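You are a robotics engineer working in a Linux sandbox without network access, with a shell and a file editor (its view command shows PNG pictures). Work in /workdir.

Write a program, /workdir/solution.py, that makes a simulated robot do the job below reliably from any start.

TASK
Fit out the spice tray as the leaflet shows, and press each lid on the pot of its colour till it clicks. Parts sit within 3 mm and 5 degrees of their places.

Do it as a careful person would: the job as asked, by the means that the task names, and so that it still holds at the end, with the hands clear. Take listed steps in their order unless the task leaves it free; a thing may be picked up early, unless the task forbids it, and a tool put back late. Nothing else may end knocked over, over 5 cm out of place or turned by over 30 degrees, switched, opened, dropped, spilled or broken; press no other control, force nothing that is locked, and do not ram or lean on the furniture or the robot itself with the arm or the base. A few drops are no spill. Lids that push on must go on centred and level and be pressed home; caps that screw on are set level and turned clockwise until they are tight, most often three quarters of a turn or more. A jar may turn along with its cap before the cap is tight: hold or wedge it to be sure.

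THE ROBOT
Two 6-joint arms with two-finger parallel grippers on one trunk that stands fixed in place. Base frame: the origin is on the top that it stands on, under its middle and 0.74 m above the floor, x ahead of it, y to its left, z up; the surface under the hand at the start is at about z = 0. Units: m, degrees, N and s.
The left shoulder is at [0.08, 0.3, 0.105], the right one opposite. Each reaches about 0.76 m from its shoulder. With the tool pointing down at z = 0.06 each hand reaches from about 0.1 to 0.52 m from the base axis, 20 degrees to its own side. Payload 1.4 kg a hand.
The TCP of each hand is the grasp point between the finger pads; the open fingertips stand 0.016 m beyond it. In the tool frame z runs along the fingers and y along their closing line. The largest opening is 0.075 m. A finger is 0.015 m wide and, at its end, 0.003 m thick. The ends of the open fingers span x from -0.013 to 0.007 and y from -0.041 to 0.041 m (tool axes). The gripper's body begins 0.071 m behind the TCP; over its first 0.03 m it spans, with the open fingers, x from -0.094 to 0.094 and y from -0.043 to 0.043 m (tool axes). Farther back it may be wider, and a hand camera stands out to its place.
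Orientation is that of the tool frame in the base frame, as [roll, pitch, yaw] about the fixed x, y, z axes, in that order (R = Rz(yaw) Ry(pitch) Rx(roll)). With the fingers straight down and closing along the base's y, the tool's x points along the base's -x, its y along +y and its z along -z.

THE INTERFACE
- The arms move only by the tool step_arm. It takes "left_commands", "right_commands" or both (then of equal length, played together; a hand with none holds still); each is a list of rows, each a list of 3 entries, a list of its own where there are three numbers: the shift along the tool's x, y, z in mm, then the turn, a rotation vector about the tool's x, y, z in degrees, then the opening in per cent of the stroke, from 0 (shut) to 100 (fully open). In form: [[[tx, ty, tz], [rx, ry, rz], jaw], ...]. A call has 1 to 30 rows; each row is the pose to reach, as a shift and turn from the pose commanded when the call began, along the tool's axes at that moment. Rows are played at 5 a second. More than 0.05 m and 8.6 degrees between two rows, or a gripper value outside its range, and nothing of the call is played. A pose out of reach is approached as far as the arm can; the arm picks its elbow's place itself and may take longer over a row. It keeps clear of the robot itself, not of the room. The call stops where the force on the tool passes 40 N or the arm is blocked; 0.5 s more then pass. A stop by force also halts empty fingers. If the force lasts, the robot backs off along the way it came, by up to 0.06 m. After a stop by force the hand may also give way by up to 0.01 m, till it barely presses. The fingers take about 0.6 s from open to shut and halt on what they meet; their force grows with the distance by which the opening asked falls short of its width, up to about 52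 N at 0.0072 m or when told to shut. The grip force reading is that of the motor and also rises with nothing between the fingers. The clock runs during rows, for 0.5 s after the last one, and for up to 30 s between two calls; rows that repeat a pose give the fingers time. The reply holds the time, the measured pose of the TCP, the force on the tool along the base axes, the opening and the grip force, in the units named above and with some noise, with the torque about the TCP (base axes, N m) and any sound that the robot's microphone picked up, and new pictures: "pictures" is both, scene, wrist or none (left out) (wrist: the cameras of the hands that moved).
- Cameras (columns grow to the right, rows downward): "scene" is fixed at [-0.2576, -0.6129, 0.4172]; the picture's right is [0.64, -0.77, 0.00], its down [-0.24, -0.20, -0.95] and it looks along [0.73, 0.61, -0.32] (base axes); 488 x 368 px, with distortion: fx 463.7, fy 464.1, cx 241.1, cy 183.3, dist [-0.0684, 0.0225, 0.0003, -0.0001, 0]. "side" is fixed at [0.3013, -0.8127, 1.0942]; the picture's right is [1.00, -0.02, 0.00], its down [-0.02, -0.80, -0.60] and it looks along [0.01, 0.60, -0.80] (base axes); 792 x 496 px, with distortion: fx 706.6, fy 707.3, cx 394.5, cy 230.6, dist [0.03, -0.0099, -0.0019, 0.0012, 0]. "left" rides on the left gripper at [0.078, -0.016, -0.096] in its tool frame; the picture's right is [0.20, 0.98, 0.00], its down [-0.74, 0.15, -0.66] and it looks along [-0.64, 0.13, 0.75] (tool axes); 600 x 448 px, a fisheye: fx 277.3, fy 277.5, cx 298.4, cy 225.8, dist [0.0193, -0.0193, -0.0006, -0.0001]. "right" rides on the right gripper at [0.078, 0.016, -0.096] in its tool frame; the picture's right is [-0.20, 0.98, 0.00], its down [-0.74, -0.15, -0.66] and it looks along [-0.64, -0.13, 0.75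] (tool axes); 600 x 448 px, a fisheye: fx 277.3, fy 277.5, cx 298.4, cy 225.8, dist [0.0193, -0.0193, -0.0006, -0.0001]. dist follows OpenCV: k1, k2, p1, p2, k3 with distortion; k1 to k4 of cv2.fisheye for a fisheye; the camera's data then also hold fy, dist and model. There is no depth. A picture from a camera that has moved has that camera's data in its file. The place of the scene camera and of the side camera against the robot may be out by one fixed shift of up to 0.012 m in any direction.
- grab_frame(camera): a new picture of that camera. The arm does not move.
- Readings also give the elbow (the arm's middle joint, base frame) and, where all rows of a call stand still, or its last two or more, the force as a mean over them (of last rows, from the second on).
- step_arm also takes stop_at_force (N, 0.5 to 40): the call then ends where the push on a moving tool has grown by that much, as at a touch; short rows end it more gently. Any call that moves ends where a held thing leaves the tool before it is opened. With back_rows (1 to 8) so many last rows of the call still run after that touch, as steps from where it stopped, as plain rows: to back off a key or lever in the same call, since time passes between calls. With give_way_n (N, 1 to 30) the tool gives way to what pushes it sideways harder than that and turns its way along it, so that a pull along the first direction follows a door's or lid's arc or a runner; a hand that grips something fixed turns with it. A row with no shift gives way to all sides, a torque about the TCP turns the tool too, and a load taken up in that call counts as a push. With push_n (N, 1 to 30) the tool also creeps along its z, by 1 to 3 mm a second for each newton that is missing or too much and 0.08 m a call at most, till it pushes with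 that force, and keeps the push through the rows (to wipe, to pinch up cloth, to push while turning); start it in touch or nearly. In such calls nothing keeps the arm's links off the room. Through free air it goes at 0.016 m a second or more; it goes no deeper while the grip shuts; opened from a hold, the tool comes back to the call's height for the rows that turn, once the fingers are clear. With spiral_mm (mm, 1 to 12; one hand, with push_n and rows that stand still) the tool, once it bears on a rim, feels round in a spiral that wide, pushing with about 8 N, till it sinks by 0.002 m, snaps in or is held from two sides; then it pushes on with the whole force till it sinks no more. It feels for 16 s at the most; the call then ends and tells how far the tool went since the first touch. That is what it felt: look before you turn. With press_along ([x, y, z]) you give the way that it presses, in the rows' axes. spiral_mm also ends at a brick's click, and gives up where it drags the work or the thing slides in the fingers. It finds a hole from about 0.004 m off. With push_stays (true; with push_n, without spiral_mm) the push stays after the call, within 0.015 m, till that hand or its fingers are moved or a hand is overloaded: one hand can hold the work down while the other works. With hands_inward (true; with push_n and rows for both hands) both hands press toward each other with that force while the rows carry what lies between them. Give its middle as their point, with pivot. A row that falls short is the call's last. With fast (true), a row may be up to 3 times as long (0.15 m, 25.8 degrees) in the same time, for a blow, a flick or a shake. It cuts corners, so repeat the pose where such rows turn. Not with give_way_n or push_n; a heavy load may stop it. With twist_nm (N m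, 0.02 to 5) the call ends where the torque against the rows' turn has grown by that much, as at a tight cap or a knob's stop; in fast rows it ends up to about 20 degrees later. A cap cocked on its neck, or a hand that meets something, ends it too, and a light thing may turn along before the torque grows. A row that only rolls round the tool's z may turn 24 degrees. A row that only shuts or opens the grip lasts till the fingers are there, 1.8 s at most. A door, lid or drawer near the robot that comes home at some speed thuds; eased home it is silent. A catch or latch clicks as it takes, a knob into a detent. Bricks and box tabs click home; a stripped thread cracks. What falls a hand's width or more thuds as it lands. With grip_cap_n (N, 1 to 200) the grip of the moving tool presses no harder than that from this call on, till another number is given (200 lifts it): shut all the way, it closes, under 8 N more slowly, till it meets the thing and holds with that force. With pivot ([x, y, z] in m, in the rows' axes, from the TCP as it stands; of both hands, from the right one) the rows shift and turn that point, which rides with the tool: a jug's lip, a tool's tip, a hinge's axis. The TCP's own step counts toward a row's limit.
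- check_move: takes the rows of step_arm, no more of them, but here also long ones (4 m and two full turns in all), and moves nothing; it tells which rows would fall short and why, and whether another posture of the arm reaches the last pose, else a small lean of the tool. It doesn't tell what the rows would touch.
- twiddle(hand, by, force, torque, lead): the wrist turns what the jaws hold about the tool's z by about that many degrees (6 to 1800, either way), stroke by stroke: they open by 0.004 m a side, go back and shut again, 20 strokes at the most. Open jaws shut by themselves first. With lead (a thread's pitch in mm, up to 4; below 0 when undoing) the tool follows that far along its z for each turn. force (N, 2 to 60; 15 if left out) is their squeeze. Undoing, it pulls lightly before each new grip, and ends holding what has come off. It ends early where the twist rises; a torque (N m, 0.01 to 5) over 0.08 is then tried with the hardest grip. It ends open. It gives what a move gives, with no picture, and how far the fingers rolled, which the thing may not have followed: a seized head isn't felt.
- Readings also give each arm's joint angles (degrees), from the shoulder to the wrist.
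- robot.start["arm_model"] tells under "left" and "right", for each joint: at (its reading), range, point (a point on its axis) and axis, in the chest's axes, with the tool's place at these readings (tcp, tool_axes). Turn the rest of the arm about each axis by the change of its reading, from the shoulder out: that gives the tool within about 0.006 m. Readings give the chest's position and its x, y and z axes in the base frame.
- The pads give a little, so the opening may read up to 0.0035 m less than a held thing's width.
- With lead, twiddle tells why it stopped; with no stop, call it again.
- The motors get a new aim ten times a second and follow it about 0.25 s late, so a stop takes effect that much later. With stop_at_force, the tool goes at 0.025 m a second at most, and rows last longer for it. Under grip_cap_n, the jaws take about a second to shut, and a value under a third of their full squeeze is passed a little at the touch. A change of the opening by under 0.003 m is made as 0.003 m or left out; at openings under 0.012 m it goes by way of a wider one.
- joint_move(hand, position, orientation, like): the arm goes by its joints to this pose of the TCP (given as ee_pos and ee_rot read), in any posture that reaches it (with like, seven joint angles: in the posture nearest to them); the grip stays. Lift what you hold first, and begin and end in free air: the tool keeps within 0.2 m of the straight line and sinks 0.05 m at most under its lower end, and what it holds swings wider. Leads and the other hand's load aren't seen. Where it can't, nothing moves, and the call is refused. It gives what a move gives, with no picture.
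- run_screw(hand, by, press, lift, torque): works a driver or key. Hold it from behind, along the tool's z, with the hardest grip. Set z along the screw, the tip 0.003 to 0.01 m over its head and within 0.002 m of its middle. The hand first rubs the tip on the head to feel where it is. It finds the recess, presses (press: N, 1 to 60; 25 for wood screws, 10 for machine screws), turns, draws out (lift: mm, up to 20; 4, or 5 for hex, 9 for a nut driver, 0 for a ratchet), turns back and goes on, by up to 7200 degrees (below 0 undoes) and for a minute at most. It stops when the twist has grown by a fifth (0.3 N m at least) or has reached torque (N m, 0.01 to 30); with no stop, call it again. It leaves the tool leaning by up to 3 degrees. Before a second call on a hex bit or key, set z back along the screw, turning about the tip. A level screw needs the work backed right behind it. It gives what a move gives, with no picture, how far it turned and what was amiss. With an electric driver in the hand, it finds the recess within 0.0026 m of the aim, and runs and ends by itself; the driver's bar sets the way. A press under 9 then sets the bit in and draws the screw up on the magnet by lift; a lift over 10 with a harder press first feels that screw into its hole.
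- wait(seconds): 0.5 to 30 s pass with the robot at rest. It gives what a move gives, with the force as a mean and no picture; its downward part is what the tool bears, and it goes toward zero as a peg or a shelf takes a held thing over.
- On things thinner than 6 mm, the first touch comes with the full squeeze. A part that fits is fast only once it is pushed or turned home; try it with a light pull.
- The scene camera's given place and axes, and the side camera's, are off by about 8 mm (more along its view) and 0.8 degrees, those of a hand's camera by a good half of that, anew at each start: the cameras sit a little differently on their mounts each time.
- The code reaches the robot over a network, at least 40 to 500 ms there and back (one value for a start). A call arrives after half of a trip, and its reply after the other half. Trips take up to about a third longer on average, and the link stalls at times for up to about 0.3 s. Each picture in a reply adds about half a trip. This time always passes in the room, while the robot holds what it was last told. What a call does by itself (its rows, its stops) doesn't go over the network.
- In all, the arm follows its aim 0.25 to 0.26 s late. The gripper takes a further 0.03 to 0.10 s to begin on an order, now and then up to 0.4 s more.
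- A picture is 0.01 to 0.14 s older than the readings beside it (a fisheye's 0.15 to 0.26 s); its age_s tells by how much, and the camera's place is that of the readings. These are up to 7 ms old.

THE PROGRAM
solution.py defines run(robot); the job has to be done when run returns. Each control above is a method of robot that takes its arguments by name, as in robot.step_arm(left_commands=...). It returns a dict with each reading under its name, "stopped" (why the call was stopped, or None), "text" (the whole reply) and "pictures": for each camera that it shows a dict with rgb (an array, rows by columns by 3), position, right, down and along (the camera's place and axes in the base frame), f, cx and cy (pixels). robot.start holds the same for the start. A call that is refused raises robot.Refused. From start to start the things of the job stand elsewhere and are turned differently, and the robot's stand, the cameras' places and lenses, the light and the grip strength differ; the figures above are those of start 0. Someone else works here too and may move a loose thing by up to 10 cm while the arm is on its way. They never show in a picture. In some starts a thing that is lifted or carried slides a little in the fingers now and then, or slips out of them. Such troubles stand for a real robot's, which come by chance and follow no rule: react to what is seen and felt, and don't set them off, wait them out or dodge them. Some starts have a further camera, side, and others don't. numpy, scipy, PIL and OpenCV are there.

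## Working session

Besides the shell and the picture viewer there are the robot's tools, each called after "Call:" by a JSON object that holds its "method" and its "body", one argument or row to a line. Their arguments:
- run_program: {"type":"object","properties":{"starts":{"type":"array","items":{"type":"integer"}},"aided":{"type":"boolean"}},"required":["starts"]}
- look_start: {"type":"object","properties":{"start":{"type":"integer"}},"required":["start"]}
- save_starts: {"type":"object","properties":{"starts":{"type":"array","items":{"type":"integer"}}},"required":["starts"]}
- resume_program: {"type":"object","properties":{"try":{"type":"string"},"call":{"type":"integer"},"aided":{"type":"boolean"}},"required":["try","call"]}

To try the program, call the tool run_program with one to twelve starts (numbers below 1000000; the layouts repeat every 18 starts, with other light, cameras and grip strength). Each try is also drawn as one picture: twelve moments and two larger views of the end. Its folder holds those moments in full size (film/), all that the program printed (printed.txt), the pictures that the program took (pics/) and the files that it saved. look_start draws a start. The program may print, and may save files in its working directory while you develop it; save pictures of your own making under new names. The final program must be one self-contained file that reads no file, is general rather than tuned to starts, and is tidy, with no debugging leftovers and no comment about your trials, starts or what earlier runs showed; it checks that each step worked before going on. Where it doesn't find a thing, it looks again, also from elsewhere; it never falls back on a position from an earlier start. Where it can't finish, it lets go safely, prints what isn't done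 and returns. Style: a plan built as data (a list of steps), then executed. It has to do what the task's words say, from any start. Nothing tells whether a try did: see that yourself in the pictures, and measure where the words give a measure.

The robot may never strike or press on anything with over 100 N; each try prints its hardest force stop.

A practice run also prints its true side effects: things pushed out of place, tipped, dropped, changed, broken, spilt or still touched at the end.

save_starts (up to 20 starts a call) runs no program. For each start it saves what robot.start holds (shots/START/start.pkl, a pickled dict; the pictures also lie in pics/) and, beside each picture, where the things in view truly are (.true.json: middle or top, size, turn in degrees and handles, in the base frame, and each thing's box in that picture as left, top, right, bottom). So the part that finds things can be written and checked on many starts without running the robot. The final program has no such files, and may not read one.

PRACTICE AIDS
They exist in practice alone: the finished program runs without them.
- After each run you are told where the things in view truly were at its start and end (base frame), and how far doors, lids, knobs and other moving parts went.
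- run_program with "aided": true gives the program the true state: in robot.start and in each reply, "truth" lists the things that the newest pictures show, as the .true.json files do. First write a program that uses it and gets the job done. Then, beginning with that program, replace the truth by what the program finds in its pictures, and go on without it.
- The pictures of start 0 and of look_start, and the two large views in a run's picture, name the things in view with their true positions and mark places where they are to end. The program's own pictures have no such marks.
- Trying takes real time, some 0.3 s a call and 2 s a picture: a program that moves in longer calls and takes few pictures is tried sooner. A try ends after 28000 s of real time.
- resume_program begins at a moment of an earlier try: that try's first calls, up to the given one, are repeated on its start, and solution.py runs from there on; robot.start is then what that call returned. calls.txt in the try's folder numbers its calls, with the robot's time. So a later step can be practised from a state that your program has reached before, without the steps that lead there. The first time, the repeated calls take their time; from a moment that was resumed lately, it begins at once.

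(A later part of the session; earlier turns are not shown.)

```bash
cd /workdir && awk '/checkpoint s6/,/checkpoint s8/' runs/030_start67/dev.txt | grep -v " tray tray\|measure\|stock" | cut -c1-140 | head -70; grep -n "force on the tool passed" runs/030_start67/calls.txt | cut -c1-200; head -3 runs/030_start67/calls.txt | cut -c1-200
```

```text
[109 t0] checkpoint s6
[109 t0] plan green pot None
[109 t0] detour green pot ('left', np.float64(12.8), 0.044, 0.06)
[111 t253] confirm green pot l moved [  3.1   1.1   8.8 -31.2   0.2   2.3] z 25.5 tilt 87.2 [0.64 0.28]
[111 t253] SETBACK the green pot is not where it was
[119 t271] find green pot [ 156. -204.   23.] tilt 90 [0.61]
[119 t271] plan green pot None
[119 t271] detour green pot ('left', np.float64(18.9), 0.044, 0.06)
[121 t280] confirm green pot l moved [ 0.9  0.   6.3 -0.2  2.7 -0. ] z 28.1 tilt 87.3 [0.76 0.  ]
[121 t280] SETBACK the green pot is not where it was
[129 t296] find green pot [ 157. -204.   22.] tilt 91 [0.64]
[129 t296] plan green pot None
[129 t296] detour green pot ('left', np.float64(19.6), 0.044, 0.06)
[131 t305] confirm green pot l moved [  1.   -0.1   4.6 -16.7   1.5  -1.6] z 26.1 tilt 88.2 [0.68 0.41]
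[132 t308] confirm green pot l moved [-0.6  1.  -0.4 14.7  2.2  2.1] z 25.3 tilt 87.0 [0.68 0.38]
[135 t314] grasp miss [-0.18 -0.02  1.12 -0.13 -0.04  0.05] width 0.0427 52.5
[136 t315] load green pot l moved [-0.6  0.  -0.4  0.  -0.8  0. ] z 58.9 tilt 87.6 [0.71]
[136 t315] aside 8.137481017076297 [256.97 177.08  26.78] 23.99999999999994
[137 t322] load green pot l moved [ 0. -0. -0. -0.  0. -0.] z 61.1 tilt 24.4 [0.68]
[144 t339] find green pot [254. 179.  40.] tilt 0 [0.63]
[144 t339] plan green pot ('left', np.float64(0.3))
[145 t343] confirm green pot l moved [ 2.  -0.2 -2.1 -0.2 -0.5 -0.1] z 16.6 tilt 0.7 [0.73 0.57]
[146 t344] confirm green pot l moved [-0.7 -0.4  0.2  0.  -0.1  0. ] z 16.8 tilt 0.9 [0.66 0.52]
[148 t348] grasp miss [0.59 0.   0.71 0.   0.08 0.02] width 0.0427 52.6
[149 t349] load green pot l moved [-1.  -0.  -0.7 -0.  -0.3  0. ] z 49.7 tilt 0.8 [0.6]
[149 t349] put 0.08115686565724411
[150 t353] load green pot l moved [-0.  0.  0.  0. -0. -0.] z 47.7 tilt 0.3 [0.56]
[151 t355] load green pot l moved [ 0.7 -0.  -0.7  0.   2.6 -0. ] z 36.8 tilt 2.9 [0.63]
[152 t357] load green pot l moved [ 0.  0.  0. -0. -0.  0.] z 21.6 tilt 0.4 [0.61]
[154 t360] press 2 [-0.1  0.2 -0.1] False [ 2.02  0.38  0.17 -0.05  0.23 -0.08]
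[155 t361] placed green pot l moved [-0.2  0.1 -0.   0.   0.   0. ] z 8.3 tilt 0.3 [0.59]
[155 t361] MISS green pot [-1.86 -1.12  0.  ] [-0.8 -0.1  1.5]
[161 t368] press 2 [ 1.3 -1.   3.6] False [ 0.46  0.09  0.06 -0.    0.11  0.  ]
[162 t369] placed green pot l moved [-0.1  0.  -0.   0.   0.   0. ] z 8.2 tilt 0.3 [0.54]
[162 t369] MISS green pot [-0.76 -0.17  0.  ] [ 1.4 -1.5  2.9]
[165 t374] placed green pot l moved [-0.1  0.4  0.  -0.  -0.  -0. ] z 8.3 tilt 0.2 [0.64]
[165 t374] MISS green pot [-0.36 -0.09  0.  ] [-0.5 -0.2  0.4]
[165 t374] checkpoint s7
[165 t374] plan yellow pot None
[165 t374] detour yellow pot ('right', np.float64(15.5), 0.044, 0.06)
[167 t383] confirm yellow pot r moved [-5.8  2.   1.6 -0.5  0.  -0. ] z 21.7 tilt 89.7 [0.77 0.64]
[168 t384] confirm yellow pot r moved [-0.1 -0.2 -3.  -0.4  0.   0.4] z 18.7 tilt 89.4 [0.75 0.63]
[174 t392] plan yellow pot None
[174 t392] detour yellow pot ('right', np.float64(17.9), 0.044, 0.06)
[175 t394] confirm yellow pot r moved [ 1.8  0.8  4.  -0.5  0.  -0.2] z 22.4 tilt 88.8 [0.83 0.67]
[176 t396] confirm yellow pot r moved [ 0.3  0.5 -0.7 -0.2  0.   0. ] z 21.7 tilt 88.7 [0.71 0.53]
[177 t397] SETBACK the hand does not get to the yellow pot
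[181 t401] plan yellow pot None
[181 t401] detour yellow pot ('right', np.float64(17.7), 0.044, 0.06)
[186 t408] plan yellow pot None
[186 t408] detour yellow pot ('right', np.float64(20.3), 0.044, 0.06)
[187 t411] confirm yellow pot r moved [ 0.4 -1.4  1.3 -0.2  0.  -0.4] z 23.0 tilt 88.5 [0.81 0.66]
[188 t412] confirm yellow pot r moved [ 0.6  0.6 -0.2 -0.2  0.   0.1] z 22.7 tilt 88.3 [0.7  0.51]
[189 t414] SETBACK the hand does not get to the yellow pot
[193 t418] plan yellow pot None
[193 t418] detour yellow pot ('right', np.float64(21.3), 0.044, 0.06)
[194 t424] confirm yellow pot r moved [-2.1 -3.5  0.5 -1.5  4.3 -0.3] z 22.6 tilt 86.7 [0.56 0.34]
[195 t428] confirm yellow pot r moved [-0.1  3.5 -2.1  1.1 -0.   0.6] z 20.9 tilt 87.8 [0.65 0.3 ]
[197 t433] grasp miss [-0.08  0.04  1.95  0.24 -0.24 -0.09] width 0.0427 51.9
[198 t434] load yellow pot r moved [-0.9  0.1 -0.4  0.  -0.4  0. ] z 54.0 tilt 88.2 [0.63]
[198 t434] aside 6.895161131018142 [151.97 -77.92   8.78] 23.99999999999994
[199 t440] load yellow pot r moved [ 0.  -0.1  0.  -0.   0.  -0. ] z 44.3 tilt 24.5 [0.71]
[207 t458] find yellow pot [150. -76.  23.] tilt 2 [0.5]
[207 t458] plan yellow pot ('right', np.float64(0.2))
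[208 t464] confirm yellow pot r moved [-0.2 -0.7 -3.   4.1 -3.5 -0.6] z -1.1 tilt 4.7 [0.72 0.4 ]
[209 t467] confirm yellow pot r moved [-1.1 -0.2  0.9 -6.   1.7  0. ] z -0.2 tilt 1.8 [0.69 0.44]
[211 t472] grasp miss [ 0.1  -0.   -0.23 -0.    0.25 -0.02] width 0.0428 51.5
[212 t474] load yellow pot r moved [ 1.4 -0.  -0.9 -0.  -2.5 -0. ] z 34.1 tilt 1.1 [0.71]
[212 t474] put 1.2351656091128573
[213 t477] load yellow pot r moved [0. 0. 0. 0. 0. 0.] z 49.6 tilt 0.2 [0.64]
1 2.8 s step_arm
2 5.8 s step_arm
3 8.6 s step_arm
```

```bash
cd /workdir; ls; wc -l src/*
```

```text
build.py
dev
pics
runs
shots
solution.py
src
src_bak5
src_bak6
start0
tools.py
  180 src/a_geometry.py
  234 src/b_shapes.py
  221 src/c_vision.py
  196 src/d_search.py
  218 src/e_arm.py
   51 src/f_calibration.py
  204 src/g_planning.py
  254 src/h_bench.py
  417 src/i_skills.py
   51 src/j_plan.py
 2026 total
```

```bash
cd /workdir; cat src/e_arm.py src/g_planning.py
```

```text
# ---------------------------------------------------------------- the hand

STROKE = 75 * MM
GREY_PATCH = np.s_[425:445, 270:330]

# The outline of each finger of the left hand as its camera sees it, in mm: from the outer
# root over the tip to the inner root, with y counted outward from the pad.
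FINGER_OUTLINES = np.array([
    [(7.35, 24.07, -60.41), (7.6, 23.94, -55.18), (7.66, 7.04, -14.6), (5.21, 2.93, 16.05),
     (4.83, 0.05, 16.0), (-10.44, -0.22, 10.68), (-55.9, 2.58, -42.1)],
    [(4.32, 24.41, -66.62), (8.08, 20.67, -50.45), (8.15, 5.38, -14.4), (5.17, 2.95, 16.02),
     (4.71, 0.08, 15.94), (-7.07, -0.3, 14.74), (-48.18, 1.82, -32.06)]]) * MM


def at_fingers(points, width):
    """Points of one finger, or of each, put on both fingers of an opened hand."""
    return (points + Y * width / 2) * np.array([[[1, -1, 1]], [[1, 1, 1]]])


def along(corners, count=6):
    """Points on the lines from each corner to the next."""
    return np.concatenate(np.linspace(corners[:-1], corners[1:], count))


def hand_screens(side, width, held):
    """Groups of points in the tool's frame that span what the hand hides from its camera."""
    front = np.array([(7, 0, -60), (8, 25, -60), (8, 24, -54), (8, 7, -15), (7, 0, -15)]) * MM
    tip = np.array([(8, 0, -15), (8, 7, -15), (5, 3, 16), (5, 0, 16), (8, 0, -15)]) * MM
    flare = np.array([(5, 0, 16), (-7, 0, 16), (-56, 0, -40), (-90, 0, -50), (-90, 38, -50),
                      (7, 0, -60), (7, 0, -15)]) * MM
    body = np.array([(8, -56, -58), (8, 56, -58), (8, 56, -130), (8, -56, -130), (8, -56, -58),
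                     (-95, -62, -55), (-95, 62, -55)]) * MM
    parts = (front, tip) if held else (front, tip, flare)
    return [along(body)] + [points for part in parts for points in at_fingers(along(part), width)]


def hand_points(side, width):
    """Points on the outside of the hand, in the tool's frame."""
    ridges = [[(5, 0, 16), (7, 0, -15), (7, 0, -58)], [(5, 3, 16), (8, 7, -15), (8, 24, -55)],
              [(5, 0, 16), (-6, 0, 16), (-20, 0, -2), (-40, 0, -21), (-90, 0, -45)],
              [(5, 3, 16), (-6, 3, 16), (-20, 8, -2), (-40, 18, -21), (-90, 40, -45)]]
    fingers = np.concatenate([along(np.array(ridge) * MM, 4) for ridge in ridges])
    body = np.stack(grid((-95, -44, 8), np.linspace(-62, 62, 5), (-60,)), -1)
    camera = np.array([(x, y + (16 if side == "right" else -16), z) for y in (-16, 0, 16)
                       for x, z in ((66, -100), (87, -88), (103, -110))])
    wrist = np.concatenate([36 * Tube.circle(1, 1) + (-44, 0, z) for z in (-120, -190)])
    return np.concatenate([*at_fingers(np.unique(fingers, axis=0), width),
                           body * MM, camera * MM, wrist * MM])


# ---------------------------------------------------------------- the arms

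class Arm:
    """One arm.  Its poses are true ones: readings corrected by the offsets of its joints."""

    def __init__(self, robot, side):
        self.robot, self.side, self.reply = robot, side, robot.start
        self.chain = Chain(robot.start, side)
        self.outward = np.sign(self.chain.base[1])
        self.offsets = np.zeros(6)
        self.opening = STROKE
        self.aim = self.read_pose
        self.load, self.grip, self.span = None, None, 0.0     # a held part, its pose and its width
        picture = robot.start["pictures"][side]
        axes = np.array([picture[name] for name in ("right", "down", "along")]).T
        self.mount = inverse(self.read_pose) @ frame(axes, picture["position"])
        grey = picture["rgb"][GREY_PATCH].mean((0, 1))
        self.balance = 80 / np.median(picture["rgb"][:200, 100:500].max(2)) * grey.mean() / grey

    def read(self, name):
        return np.array(self.reply[f"{self.side}_{name}"])

    @property
    def read_pose(self):
        axes = Rotation.from_euler("xyz", self.read("ee_rot"), degrees=True).as_matrix()
        return frame(axes, self.read("ee_pos"))

    @property
    def joints(self):
        return self.chain.solve(self.read_pose)

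    @property
    def pose(self):
        return self.chain.forward(self.joints + self.offsets)

    @property
    def target(self):
        """The pose to which the tool is drawn."""
        return self.chain.forward(self.chain.solve(self.aim) + self.offsets)

    @property
    def width(self):
        return float(self.read("gripper_width"))

    @property
    def bearing(self):
        """The force with which the hand bears down on something."""
        return self.read("contact_force")[2]

    def holds(self):
        """Whether the fingers stand as far apart as the held part is wide."""
        return self.width > 1.5 * MM and -4 * MM < self.width - self.span < 2.5 * MM

    def margin(self, poses):
        """How far the joints are from their ends at these poses; below 0 out of reach."""
        return self.chain.margin(self.chain.solve(poses) - self.offsets)

    def stance(self, bearing, radius, height, lean, roll=0):
        """A pose round the arm's base, pointing down and outward; angles in degrees."""
        return (shift(self.chain.base) @ turn(Z, self.outward * bearing * DEG)
                @ shift([radius, 0, height]) @ turn(Y, -lean * DEG)
                @ turn(Z, self.outward * roll * DEG) @ FINGERS_DOWN)

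    def gazes(self, spot, leans, roll, distance):
        """For each lean, the pose from which the camera looks at a spot over the fingers."""
        bearing = heading(spot - self.chain.base) * self.outward / DEG
        poses = np.array([self.stance(bearing, 0, 0, lean, roll) for lean in leans])
        sight = origin(poses @ self.mount @ shift(distance * unit(np.array([0, -0.33, 1]))))
        return shift(spot - sight) @ poses

    def loaded(self, pose, force, point):
        """The pose to draw the tool to, so that it stays at a pose and pushes at a point."""
        joints = self.chain.solve(pose)
        nudges = self.chain.forward(joints + 1e-4 * np.eye(6)) @ inverse(self.chain.forward(joints))
        levers = (carry(nudges, point[None])[:, 0] - point) / 1e-4
        limits = self.chain.range.T + self.offsets + [[DEG], [-DEG]]
        return self.chain.forward(np.clip(joints + levers @ force / STIFFNESS, *limits))

    def play(self, poses, opening=None, gain=1.0, **options):
        """Make one call that leads the tool through the poses.

        The gain is the share of the present miss that is made up for.  It is 0 while the hand
        bears on something: the soft arm then presses as a spring that is drawn to the poses.
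        """
        if opening is not None:
            self.opening = opening
        aims = self.chain.forward(self.chain.solve(np.array(poses)) - self.offsets)
        jaw = float(np.clip(100 * self.opening / STROKE, 0, 100))
        steps = [to_step(pose) for pose in inverse(blend(self.aim, self.read_pose, gain)) @ aims]
        options[f"{self.side}_commands"] = [
            [(step[:3] / MM).tolist(), (step[3:] / DEG).tolist(), jaw] for step in steps]
        self.reply = self.robot.step_arm(**options)
        fell_short = "out of reach" in self.reply["text"] and norm(origin(aims[-1] - self.read_pose)) > 6 * MM
        self.aim = self.read_pose if self.reply["stopped"] or fell_short else aims[-1]

    def follow(self, route, opening=None, look=False, gain=1.0, pace=1.0):
        """Follow a close-set row of poses; with look, return the view from the last."""
        steps = np.array([to_step(step) for step in inverse(route[:-1]) @ route[1:]])
        rows = np.r_[0, np.cumsum(np.maximum(norm(steps[:, :3]) / ROW_SHIFT,
                                             norm(steps[:, 3:]) / ROW_TURN))] / pace
        marks = np.linspace(0, rows[-1], int(rows[-1]) + 2)[1:]
        poses = [blend(route[int(i)], route[min(int(i) + 1, len(steps))], i % 1)
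                 for i in np.interp(marks, rows, np.arange(len(route)))]
        while len(poses) > 28:
            self.play(poses[:26], opening, gain)
            self.expect_free_way()
            poses, gain = poses[26:], 0
        options = {"pictures": "wrist"} if look else {}
        self.play(poses + poses[-1:] * (2 if look else 1), opening, gain, **options)
        self.expect_free_way()
        return View(self, self.reply["pictures"][self.side]) if look else None

    def expect_free_way(self):
        if self.reply["stopped"]:
            raise Setback(f"the {self.side} arm was stopped: {self.reply['stopped']}")

    def go(self, *poses, opening=None, look=False, gain=1.0, pace=1.0):
        """Move straight from pose to pose."""
        route = np.array([blend(self.target, self.pose, gain), *poses])
        return self.follow(route, opening, look, gain, pace)

    def error_to(self, pose):
        """The largest distance by which points round the fingertips miss a pose."""
        points = 40 * MM * np.r_[np.eye(3), -np.eye(3)]
        return norm(carry(pose, points) - carry(self.pose, points)).max()

    def look(self):
        return self.go(self.target, look=True, gain=0)

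    def glance(self):
        """The view from an arm at rest, with no move that would disturb the other."""
        return View(self, self.robot.grab_frame(camera=self.side)["pictures"][self.side])

    def settle(self, pose, tolerance, point, gain=1.0):
        """Move to a pose, and nudge on against friction till a point of the tool is near its place."""
        self.go(pose, gain=gain, pace=0.3)
        for _ in range(7):
            miss = norm(origin((self.pose - pose) @ shift(point)) * [1, 1, 0.5])
            if miss < tolerance or self.error_to(pose) > 25 * MM or self.bearing > TOUCH:
                break
            self.play([pose], gain=0.6)
            self.expect_free_way()

    def ease(self):
        """Take back the push of a hand that bears on something."""
        self.go(self.pose, gain=0, pace=0.5)
        for _ in range(3):
            if self.bearing > TOUCH:
                self.go(self.loaded(self.target, (self.bearing - 1) * Z, origin(self.pose)), gain=0, pace=0.5)
                self.aim = self.read_pose

    def squeeze(self, opening):
        self.play([self.target] * 2, opening, gain=0)

    def outline(self, poses, width):
        """Points on the hand and on the motor of the wrist, for each pose of the tool."""
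        rim = rotate(turn(self.chain.axes[4], np.arange(6) * np.pi / 3), 34 * MM * self.chain.axes[1])
        motor = self.chain.wrist + 105 * MM * self.chain.axes[4] + rim
        return np.concatenate([carry(poses, hand_points(self.side, width)),
                               carry(self.chain.link(self.chain.solve(poses), 4), motor)], -2)


TOUCH = 3.0             # N: the least force that is not mere friction in the joints
ROW_SHIFT = 35 * MM
ROW_TURN = 7.5 * DEG
STIFFNESS = np.array([75, 75, 75, 10, 10, 10])      # of the joints, in N m a radian


# ---------------------------------------------------------------- planning grasps and ways

PINCH = np.array([-1, 0, 10]) * MM      # the point between the pads that is put on a thing
FINGERTIP = np.array([0, 0, 16]) * MM
HOVER = 35 * MM
SLANT = 22 * MM                         # how much lower a divider's far end goes in than its near end

# The ways to hold each kind of thing: the width between the pads, the place along and up the
# thing (all mm), the largest tilt of the hand against it (degrees) and a cost.
HOLDS = {
    "pot": [(44, 0, 36.5, 20, 0), (44, 0, 38.5, 50, 0.5), (44, 0, 30, 180, 2)],
    "lid": [(14, 0, 17.5, 20, 0), (14, 0, 19.5, 40, 0.5), (44, 0, 7, 180, 6)],
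    "long divider": [(4, -12, 20, 40, 0)],
    "short divider": [(4, -24, 21, 40, 0)]}


@dataclass
class Grasp:
    arm: Arm
    width: float            # of the thing between the pads
    hold: np.ndarray        # the tool's pose in the thing's frame
    pose: np.ndarray        # the thing's pose, turned so that the hold lies as planned
    opening: float          # of the fingers on their way to the thing
    cost: float


def gaps_to(things, points):
    """The least distance of each set of points from the things, up to 30 mm."""
    gaps = np.full(points.shape[:-1], 30 * MM)
    for thing in things:
        near = norm(points - thing.centre) < thing.radius + 30 * MM
        if near.any():
            local = carry(inverse(thing.pose), points[near])
            if thing.kind == "tray":
                distance = np.min([solid.distance(local) for solid in thing.solids], 0)
            else:
                distance = thing.distance(local)
            gaps[near] = np.minimum(gaps[near], distance)
    return np.minimum(gaps, points[..., 2]).min(-1)


def excess(value, limit, scale):
    return (np.maximum(value - limit, 0) / scale) ** 2


def reach_cost(arm, poses, way):
    """The cost of poses and of backing off from them by a shift; infinite out of reach."""
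    margin = np.minimum(arm.margin(poses), arm.margin(shift(way) @ poses))
    cost = (excess(-margin, -12 * DEG, 6 * DEG) + (arm.chain.solve(poses)[..., 5] / 2) ** 2
            + (tilt_of(poses @ FINGERS_DOWN) / (45 * DEG)) ** 2)
    leeway = 2 * DEG if arm.load else 0
    return np.where((margin > 3 * DEG - leeway) & (tilt_of(poses @ FINGERS_DOWN) < 62 * DEG + leeway),
                    cost, np.inf)


def room_cost(arm, poses, way, width, close, others, leeway):
    """The cost of crowding other things at poses and on the way back from them.

    The hand is meant to come close to some things; it only must not touch those.
    """
    points = arm.outline(poses, width)
    points = np.concatenate([points + share * way[..., None, :] for share in (0, 0.4, 1)], -2)
    gaps, narrows = gaps_to(others, points), gaps_to(close, points)
    beyond = 0
    for board in (thing for thing in others if thing.kind == "board"):
        outside = points[..., 1] * np.sign(board.centre[1]) - abs(board.centre[1]) - 0.245
        beyond += 10 * np.any((outside > 0) & (points[..., 2] < 0.1), -1)
    own_foot = norm((points - arm.chain.base) * [1, 1, 0]) + np.maximum(points[..., 2] - 0.11, 0)
    cost = (excess(-gaps, -14 * MM, 6 * MM) + excess(-narrows, -2.5 * MM, 1.5 * MM)
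            + excess(-own_foot.min(-1), -80 * MM, 5 * MM) + beyond)
    least = 0 if arm.load else 2 * MM
    return np.where((gaps > least - leeway) & (narrows > least - MM), cost, np.inf)


def best_poses(arm, poses, way, width, close, others, cost=0, leeway=0):
    """For each row of a table of tool poses: the cost of its best pose, and which that is."""
    way = way + 0 * origin(poses)
    cost = cost + reach_cost(arm, poses, way)
    total, rows = np.full(cost.shape, np.inf), np.arange(len(cost))[:, None]
    for batch in np.array_split(np.argsort(cost, 1), max(1, cost.shape[1] // 8), 1):
        due = np.zeros(cost.shape, bool)
        due[rows, batch] = cost[rows, batch] < total.min(1, keepdims=True)
        if due.any():
            total[due] = cost[due] + room_cost(arm, poses[due], way[due], width, close, others, leeway)
    return total.min(1), total.argmin(1)


def spins(thing, count):
    """The turns about its own axis that leave a thing as it is."""
    count = count if thing.round else 2
    return turn(Z, np.arange(count) * 2 * np.pi / count)


def nearest_spin(thing, pose, like):
    """Of the poses that look like the given one, the one turned most like another."""
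    options = pose @ spins(thing, 720)
    return options[np.argmax(options[:, :3, 0] @ like[:3, 0] + options[:, :3, 1] @ like[:3, 1])]


def release_width(width):
    """How far the fingers open to let go of a thing of a width."""
    return max(width + 5 * MM, 16 * MM)


def best_puts(arm, thing, holds, width, goals, close, others):
    """For each hold: the cost of setting a thing down at the best of the goals, and that goal."""
    poses, costs = goals
    if not thing.round:
        slanted = poses @ shift(HOVER * Z) @ turn(Y, SLANT / thing.radius / 2)
        costs = costs + reach_cost(arm, slanted @ holds[:, None], 0 * Z)
    cost, choice = best_poses(arm, poses @ holds[:, None], HOVER * Z, release_width(width),
                              close, others, costs)
    return cost, poses[choice]


def repeat_cost(thing, poses):
    """The cost of poses that are much like those of earlier attempts to take a thing."""
    return sum(8 * ((norm(origin(poses - tried)) < 25 * MM)
                    & (abs(poses - tried)[..., :3, :3].max((-2, -1)) < 0.25)) for tried in thing.tried)


def best_grasp(arms, thing, goals, close, others, direct, leeway=0):
    """The best way to take a thing so that it can be set down at one of the goals, or None.

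    A direct grasp is one that suits the work in the tray.  With leeway, the fingers open
    less, and may brush what is near.
    """
    options, turned = [], thing.pose @ spins(thing, 36)
    for arm in arms:
        for width, x, z, limit, cost in HOLDS[thing.kind][:2 if direct else None]:
            tilts = np.arange(-limit, limit + 1, 10 if thing.round else 5) * DEG
            holds = shift([x * MM, 0, z * MM]) @ turn(Y, tilts) @ FINGERS_DOWN @ shift(-PINCH)
            poses, opening = turned @ holds[:, None], (width + 16) * MM - leeway
            costs, spin = best_poses(arm, poses, -HOVER * poses[..., :3, 2], opening, [thing],
                                     close + others, repeat_cost(thing, poses), leeway)
            costs += cost + direct * (tilts / (25 * DEG)) ** 2
            able = np.isfinite(costs)
            if able.any():
                costs[able] += best_puts(arm, thing, holds[able], width * MM, goals, close, others)[0]
                best = costs.argmin()
                options.append(Grasp(arm, width * MM, holds[best], turned[spin[best]], opening,
                                     costs[best]))
    return min((grasp for grasp in options if grasp.cost < np.inf), key=lambda grasp: grasp.cost,
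               default=None)


def resting_goals(arms, thing, others):
    """Poses in which a thing may be set aside on a free, flat spot, and their costs.

    Spots that both arms reach well come first.  A thing that cannot be stood up in one go
    is laid down so that the next grasp can do it.
    """
    boards = [other for other in others if other.kind == "board"]
    spots = np.stack(grid(np.arange(0.16, 0.42, 0.015), np.arange(-0.42, 0.42, 0.015), [0.0]), -1)
    patches = spots[:, None] + thing.radius * 1.2 * np.r_[Tube.circle(1, 0.4), [0 * Z]]
    on_board = np.array([gaps_to(boards, patch[:, None] + 10 * MM * Z) < 0 for patch in patches])
    levels = BOARD_TOP * on_board.all(1)
    room = gaps_to([other for other in others if other.kind != "board"],
                   patches + (levels[:, None, None] + 25 * MM) * Z)
    radii = np.array([norm(spots - arm.chain.base) for arm in arms])
    costs = (excess(radii.max(0), 0.3, 0.15) + excess(-radii.min(0), -0.25, 0.05)
             + excess(-room, -25 * MM, 10 * MM))
    costs[(on_board.any(1) != on_board.all(1)) | (room < 4 * MM)] = np.inf
    poses, prices = [], []
    for _ in range(4):
        best = costs.argmin()
        for tilt, price in RELEASES[thing.kind]:
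            for sign in {1, 1 - 2 * (tilt > 0)}:
                turns = turn(Z, np.arange(18) * 20 * DEG) @ turn(Y, sign * tilt * DEG)
                options = thing.rested(shift(spots[best]) @ turns @ shift(-thing.middle), levels[best])
                homeward = unit(arms[radii[:, best].argmin()].chain.base - spots[best])
                poses.append(options)
                prices.append(costs[best] + price + (tilt >= 90) * 8 * (1 - options[:, :3, 2] @ homeward))
        costs[norm(spots - spots[best]) < 0.07] = np.inf
    return np.concatenate(poses), np.concatenate(prices)


# The tilts (degrees) at which each kind of thing may be let go, and their costs.
RELEASES = {"pot": [(0, 0), (12, 1), (24, 4), (90, 25)],
            "lid": [(0, 0), (15, 0.7), (30, 2.5), (45, 6), (60, 12)],
            "long divider": [(0, 0)], "short divider": [(0, 0)]}
SAFE_HEIGHT = 80 * MM


def route_to(arm, pose, opening, others):
    """A way to a pose on which the shoulder lifts the hand and its load over everything."""
    joints = np.linspace(arm.joints + arm.offsets, arm.chain.solve(pose), 21)
    if norm(origin(pose) - origin(arm.pose)) < 20 * MM and np.ptp(joints, axis=0).max() < 15 * DEG:
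        return np.array([arm.pose, pose])
    lifts = np.arange(0, 42, 3) * DEG
    raised = joints[:, None] - lifts[:, None] * np.eye(6)[1]
    poses = arm.chain.forward(raised)
    points = arm.outline(poses, max(opening, arm.width))
    if arm.load:
        points = np.concatenate([points, carry(poses @ arm.grip, arm.load.corners)], -2)
    slack = np.minimum(gaps_to(others, points) - 15 * MM, points[..., 2].min(-1) - SAFE_HEIGHT)
    slack[arm.chain.margin(raised - arm.offsets) < np.minimum(
        arm.chain.margin(joints - arm.offsets), 2 * DEG)[:, None] - 1e-6] = -1
    lift = lifts[np.minimum(slack, 0).argmax(1)]
    lift = np.max(lift - 1.5 * DEG * abs(np.arange(21) - np.arange(21)[:, None]), 1)
    joints = np.r_[joints[:1], joints - lift[:, None] * np.eye(6)[1], joints[-1:]]
    return arm.chain.forward(joints)
```

```bash
cd /workdir; cat src/h_bench.py
```

```text
# ---------------------------------------------------------------- knowing where things are

# Stances of an arm (bearing, radius, height, lean, roll): out of the way, and to look round.
PARKING = (25, 0.22, 0.2, 20)
OUTLOOKS = ((25, 0.22, 0.17, 10, -95), (-5, 0.17, 0.17, 8), (0, 0.29, 0.2, 15),
            (-45, 0.25, 0.19, 12))
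# Ways to look at a spot from three sides (lean, roll, share of a distance).
GAZES = ((15, 60, 1), (35, 0, 0.9), (15, -60, 1))
WATCHING = (0.24, 0.28, 0.33, 0.38, 0.43)       # distances from which one hand may watch the other
TRAY_SEEN = 0.47        # the share of the tray's edges that a view has to bear out
WIDE_SPANS = (30, 20, 10, 6, 4, 3, 2, 2)
# Ways in which a held part may have slid (along the tool's x and z, in mm) and turned (degrees).
SLIPS = ((0, 0, 0), (0, 6, 0), (0, 0, 12), (0, 0, -12), (7, 3, 0), (-7, 3, 0), (0, 3, 25), (0, 3, -25))


class Bench:
    """The arms, and what is known of the things before them."""

    def __init__(self, robot, parts):
        self.robot, self.tray, self.parts = robot, make_tray(), parts
        self.arms = [Arm(robot, side) for side in ("left", "right")]
        self.witness = None     # an arm that watches the other at work
        self.fixtures = [make_post(0 * Z, 600)]
        for arm in self.arms:
            self.fixtures += [make_post(arm.chain.base, 140), make_plate(arm.chain.base)]

    def known(self, *excepted):
        return [thing for thing in self.fixtures + [self.tray] + self.parts
                if thing.pose is not None and thing not in excepted]

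    def contents(self, *excepted):
        """The tray and the parts in it."""
        return [thing for thing in self.known(*excepted) if thing is self.tray or thing.placed]

    def nearest_arm(self, spot):
        """The arm nearest to a spot, of those that hold nothing."""
        return min(self.arms, key=lambda arm: (arm.load is not None, norm(spot - arm.chain.base)))

    def park(self, arm):
        pose = arm.stance(*PARKING)
        if arm.error_to(pose) > 40 * MM:
            arm.follow(route_to(arm, pose, arm.opening, self.known(arm.load)))

    def travel(self, arm, pose, opening=None, look=True):
        """Bring an arm to a pose over the top of everything, with the other one parked."""
        self.witness = None
        for other in self.arms:
            if other is not arm:
                self.park(other)
        route = route_to(arm, pose, max(opening or 0, arm.width), self.known(arm.load))
        return arm.follow(route, opening, look)

    def look_round(self, arm):
        return [self.travel(arm, arm.stance(*outlook), 0) for outlook in OUTLOOKS]

    def clear_for(self, arm, poses):
        """At which poses a hand, with its fingers shut, is well clear of everything."""
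        points = arm.outline(poses, 0)
        return ((gaps_to(self.known(arm.load), points) > 20 * MM) & (arm.margin(poses) > 4 * DEG)
                & (points[..., 2].min(-1) > SAFE_HEIGHT))

    def look_at(self, arm, spot, distance, gazes=GAZES):
        """Look at a spot from several sides, from a distance or as near to it as there is room."""
        views, leans = [], np.arange(-30, 60, 3)
        for lean, roll, share in gazes:
            for extra in (0, 0.04, 0.08):
                poses = arm.gazes(spot, leans, roll, share * distance + extra)
                usable = self.clear_for(arm, poses)
                if usable.any():
                    views.append(self.travel(arm, poses[usable][abs(leans - lean)[usable].argmin()], 0))
                    break
        return views

    def post_witness(self, worker, pose):
        """Bring the worker's fellow, if there is room, to where it sees the face of a divider at a pose.

        A hand's own camera sees a divider that it holds end-on, and cannot tell its height and slant.
        """
        arm = next(arm for arm in self.arms if arm is not worker)
        spot = origin(pose) + 35 * MM * Z
        poses = np.concatenate([arm.gazes(spot, np.arange(0, 60, 4), roll, distance)
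                                for roll, distance in zip(*grid(range(-60, 61, 20), WATCHING))])
        poses = poses[self.clear_for(arm, poses)]
        sights = origin(poses @ arm.mount) - spot
        busy = worker.outline(worker.pose, worker.width)
        for option in poses[np.argsort(-abs(sights @ pose[:3, 1]) / norm(sights) ** 2)]:
            if norm(arm.outline(option, 0)[:, None] - busy).min() > 70 * MM:
                arm.follow(route_to(arm, option, 0, self.known()), 0)
                self.witness = arm
                break

    def testimony(self):
        """The witness's view, shifted so that it shows the tray just where that is known to be."""
        if not self.witness:
            raise Setback("there is no place from which to watch")
        view = self.witness.glance()
        pose, support = self.fit_tray(view, self.tray.pose)
        note("witness", self.tray, view, pose, support)
        if support < TRAY_SEEN:
            raise Setback("the tray is not clearly seen")
        view.correction = self.tray.pose @ inverse(pose)
        return view

    def tour(self, arm):
        """Look round and then at the tray; return the views and where the tray seems to be."""
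        views = self.look_round(arm)
        guess, merit = search(views[-1:], self.tray, self.fixtures)
        if merit < PLAUSIBLE:
            guess, merit = search(views, self.tray, self.fixtures)
        if guess is None:
            raise Setback("the tray is not in sight")
        guess = nearest_spin(self.tray, guess, turn(Z, -45 * DEG))
        return views + self.look_at(arm, origin(guess) + TRAY_TOP / 2 * Z, 0.255), guess

    def sight_tray(self, views, guess):
        """The sightings of the tray in the last views of a tour."""
        fits = [(view, *fit([view], self.tray, guess, (15, 15, 10, 3, 3, 3), (), WIDE_SPANS))
                for view in views[-4:]]
        sightings = [(view, inverse(view.pose) @ pose) for view, pose, support in fits if support > 0.5]
        if len(sightings) < 2:
            raise Setback("the tray is not clearly seen")
        return sightings

    def survey(self):
        """Calibrate the cameras and the arms, and find everything."""
        for arm in self.arms:
            arm.offsets = np.zeros(6)
            calibrate_camera(arm, self.robot.start["pictures"][arm.side])
        tours, guesses = zip(*map(self.tour, self.arms[::-1]))
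        for _ in range(3):
            pose, misfit = calibrate_joints(self.arms, sum(map(self.sight_tray, tours, guesses), []))
            guesses = pose, pose
        if misfit > 3:
            raise Setback("the sightings of the tray do not agree")
        self.tray.pose, self.tray.merit = pose, SURE
        self.fixtures.append(find_leaflet(tours[0] + tours[1]))
        self.fixtures += [find_board(views, depth, self.known()) for views, depth in zip(tours, (200, 280))]
        self.take_stock(tours[0] + tours[1])

    def take_stock(self, views):
        """Find anew all parts that are not yet in their places, the clearest ones first."""
        loose = [part for part in self.parts if not part.placed]
        for part in loose:
            part.pose, part.merit = None, part.round - (part.colour == "black") / 2
        for bar in (SURE, 0):
            for part in sorted(loose, key=lambda part: -part.merit):
                if part.pose is None:
                    pose, part.merit = search(views, part, self.known(part))
                    part.pose = pose if part.merit > bar else None
                    note("stock", part, views[0], part.pose, part.merit)

    def find(self, part):
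        """Look for a part round where it was last seen, and failing that everywhere."""
        for _ in range(2):
            views = []
            if part.pose is not None:
                spot = part.centre * [1, 1, 0] + 25 * MM * Z
                views = self.look_at(self.nearest_arm(spot), spot, 0.15 + part.radius)
            if views:
                pose, merit = search(views, part, self.known(part))
                note("find", part, views[0], pose, merit)
                if merit > (PLAUSIBLE if part.round else 1.5 * PLAUSIBLE):
                    part.pose, part.merit = pose, max(merit, SURE)
                    return
            self.take_stock(views + [view for arm in self.arms for view in self.look_round(arm)])
            if part.merit > SURE:
                return
        raise Setback(f"the {part.name} is not in sight")

    def find_tray(self):
        """Look for the tray round where it was last seen."""
        arm, centre = self.nearest_arm(self.tray.centre), self.tray.centre
        views = self.look_at(arm, centre, 0.3)
        if not any(self.confirm_tray(view) for view in views):
            spots = list(origin(scattered(shift(centre), 0.07)))
            pose, merit = search(views, self.tray, self.fixtures, spots)
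            note("find", self.tray, views[0], pose, merit)
            if pose is None or not any(self.confirm_tray(view, nearest_spin(self.tray, pose, self.tray.pose))
                                       for view in views):
                raise Setback("the tray is not in sight")

    def confirm(self, part, view):
        """Refine a resting part's pose in a close view; tell whether it is still there."""
        if part.placed:
            return self.confirm_tray(view) and self.confirm_placed(part, view)
        others, masks = self.known(part), [view.masks[False]]
        tilting = 1 if abs(np.sin(2 * tilt_of(part.pose))) < 0.15 else 5
        pose, support = refit([view], part, scattered(part.pose, 4 * MM), (5, 5, 2, tilting, tilting, 4), others)
        merit = merit_of([view], masks, part, pose, others)
        if merit < 1.5 * PLAUSIBLE:
            pose, merit = polish(pose, merit, [view], masks, part, others)
        note("confirm", part, view, pose, support, merit)
        there = merit > PLAUSIBLE or support > 0.78
        part.pose, part.merit = (pose, SURE) if there else (part.pose, 0)
        return there

    def fit_tray(self, view, guess):
        level = shift(origin(guess) * [1, 1, 0]) @ turn(Z, heading(guess[:3, 0]))
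        guesses = np.r_[scattered(level, 4 * MM), scattered(level, 12 * MM)[1:]]
        return refit([view], self.tray, guesses, (5, 5, 2, 0.6, 0.6, 2), self.known(self.tray))

    def confirm_tray(self, view, guess=None):
        """Refine the tray's pose, and with it those of the parts in it."""
        if view.arm.load:
            view.arm.load.pose = view.tool @ view.arm.grip
        pose, self.tray.merit = self.fit_tray(view, self.tray.pose if guess is None else guess)
        note("tray", self.tray, view, pose, self.tray.merit)
        if self.tray.merit >= TRAY_SEEN:
            motion = pose @ inverse(self.tray.pose)
            for thing in self.contents(view.arm.load):
                thing.pose = motion @ thing.pose
        return self.tray.merit >= TRAY_SEEN

    def confirm_placed(self, part, view):
        """Refine where a round part stands in the tray, at the height that it has there."""
        pose, support = refit([view], part, scattered(part.pose, 2 * MM), (2, 2, 0.1, 0.1, 0.1, 0.1),
                              self.known(part), self.tray.pose)
        note("placed", part, view, pose, support)
        there = support > 0.33 and norm(origin(pose - part.pose)) < 8 * MM
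        part.pose = pose if there else part.pose
        return there

    def confirm_load(self, view, *more):
        """See how the held part lies between the pads; it counts as moved only on clear evidence."""
        arm, part, views = view.arm, view.arm.load, [view, *more]
        if not arm.holds():
            return False
        pose, others = view.tool @ between_pads(part, arm.grip), self.contents(part)
        support = fit(views, part, pose, [0.01] * 6, others, (2,))[1]
        if support < 0.9:
            guesses = [view.tool @ shift([x * MM, 0, z * MM]) @ turn(Y, pitch * DEG, PINCH)
                       @ inverse(view.tool) @ pose for x, z, pitch in SLIPS]
            moved, backing = refit(views, part, guesses, (3, 0.15, 3, 0.1, 5, 0.1), others, view.tool)
            if backing > support + (0.02 if more else 0.08):
                pose, support = moved, backing
        note("load", part, view, pose, support)
        if support > 0.3:
            arm.grip, part.pose = inverse(view.tool) @ pose, pose
        return support > 0.3


def between_pads(part, grip):
    """A part's pose in the tool's frame, centred and squared as the flat pads hold it."""
    up = unit(grip[:3, 2] * [1, 0, 1])
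    across = Y * np.sign(grip[1, 1]) if not part.round else unit(grip[:3, 1] - up * dot(up, grip[:3, 1]))
    axes = np.stack([np.cross(across, up), across, up], -1)
    middle = origin(grip @ shift(part.middle)) * [1, 0, 1]
    return frame(axes, middle) @ shift(-part.middle)


def note(*details):
    pass
```

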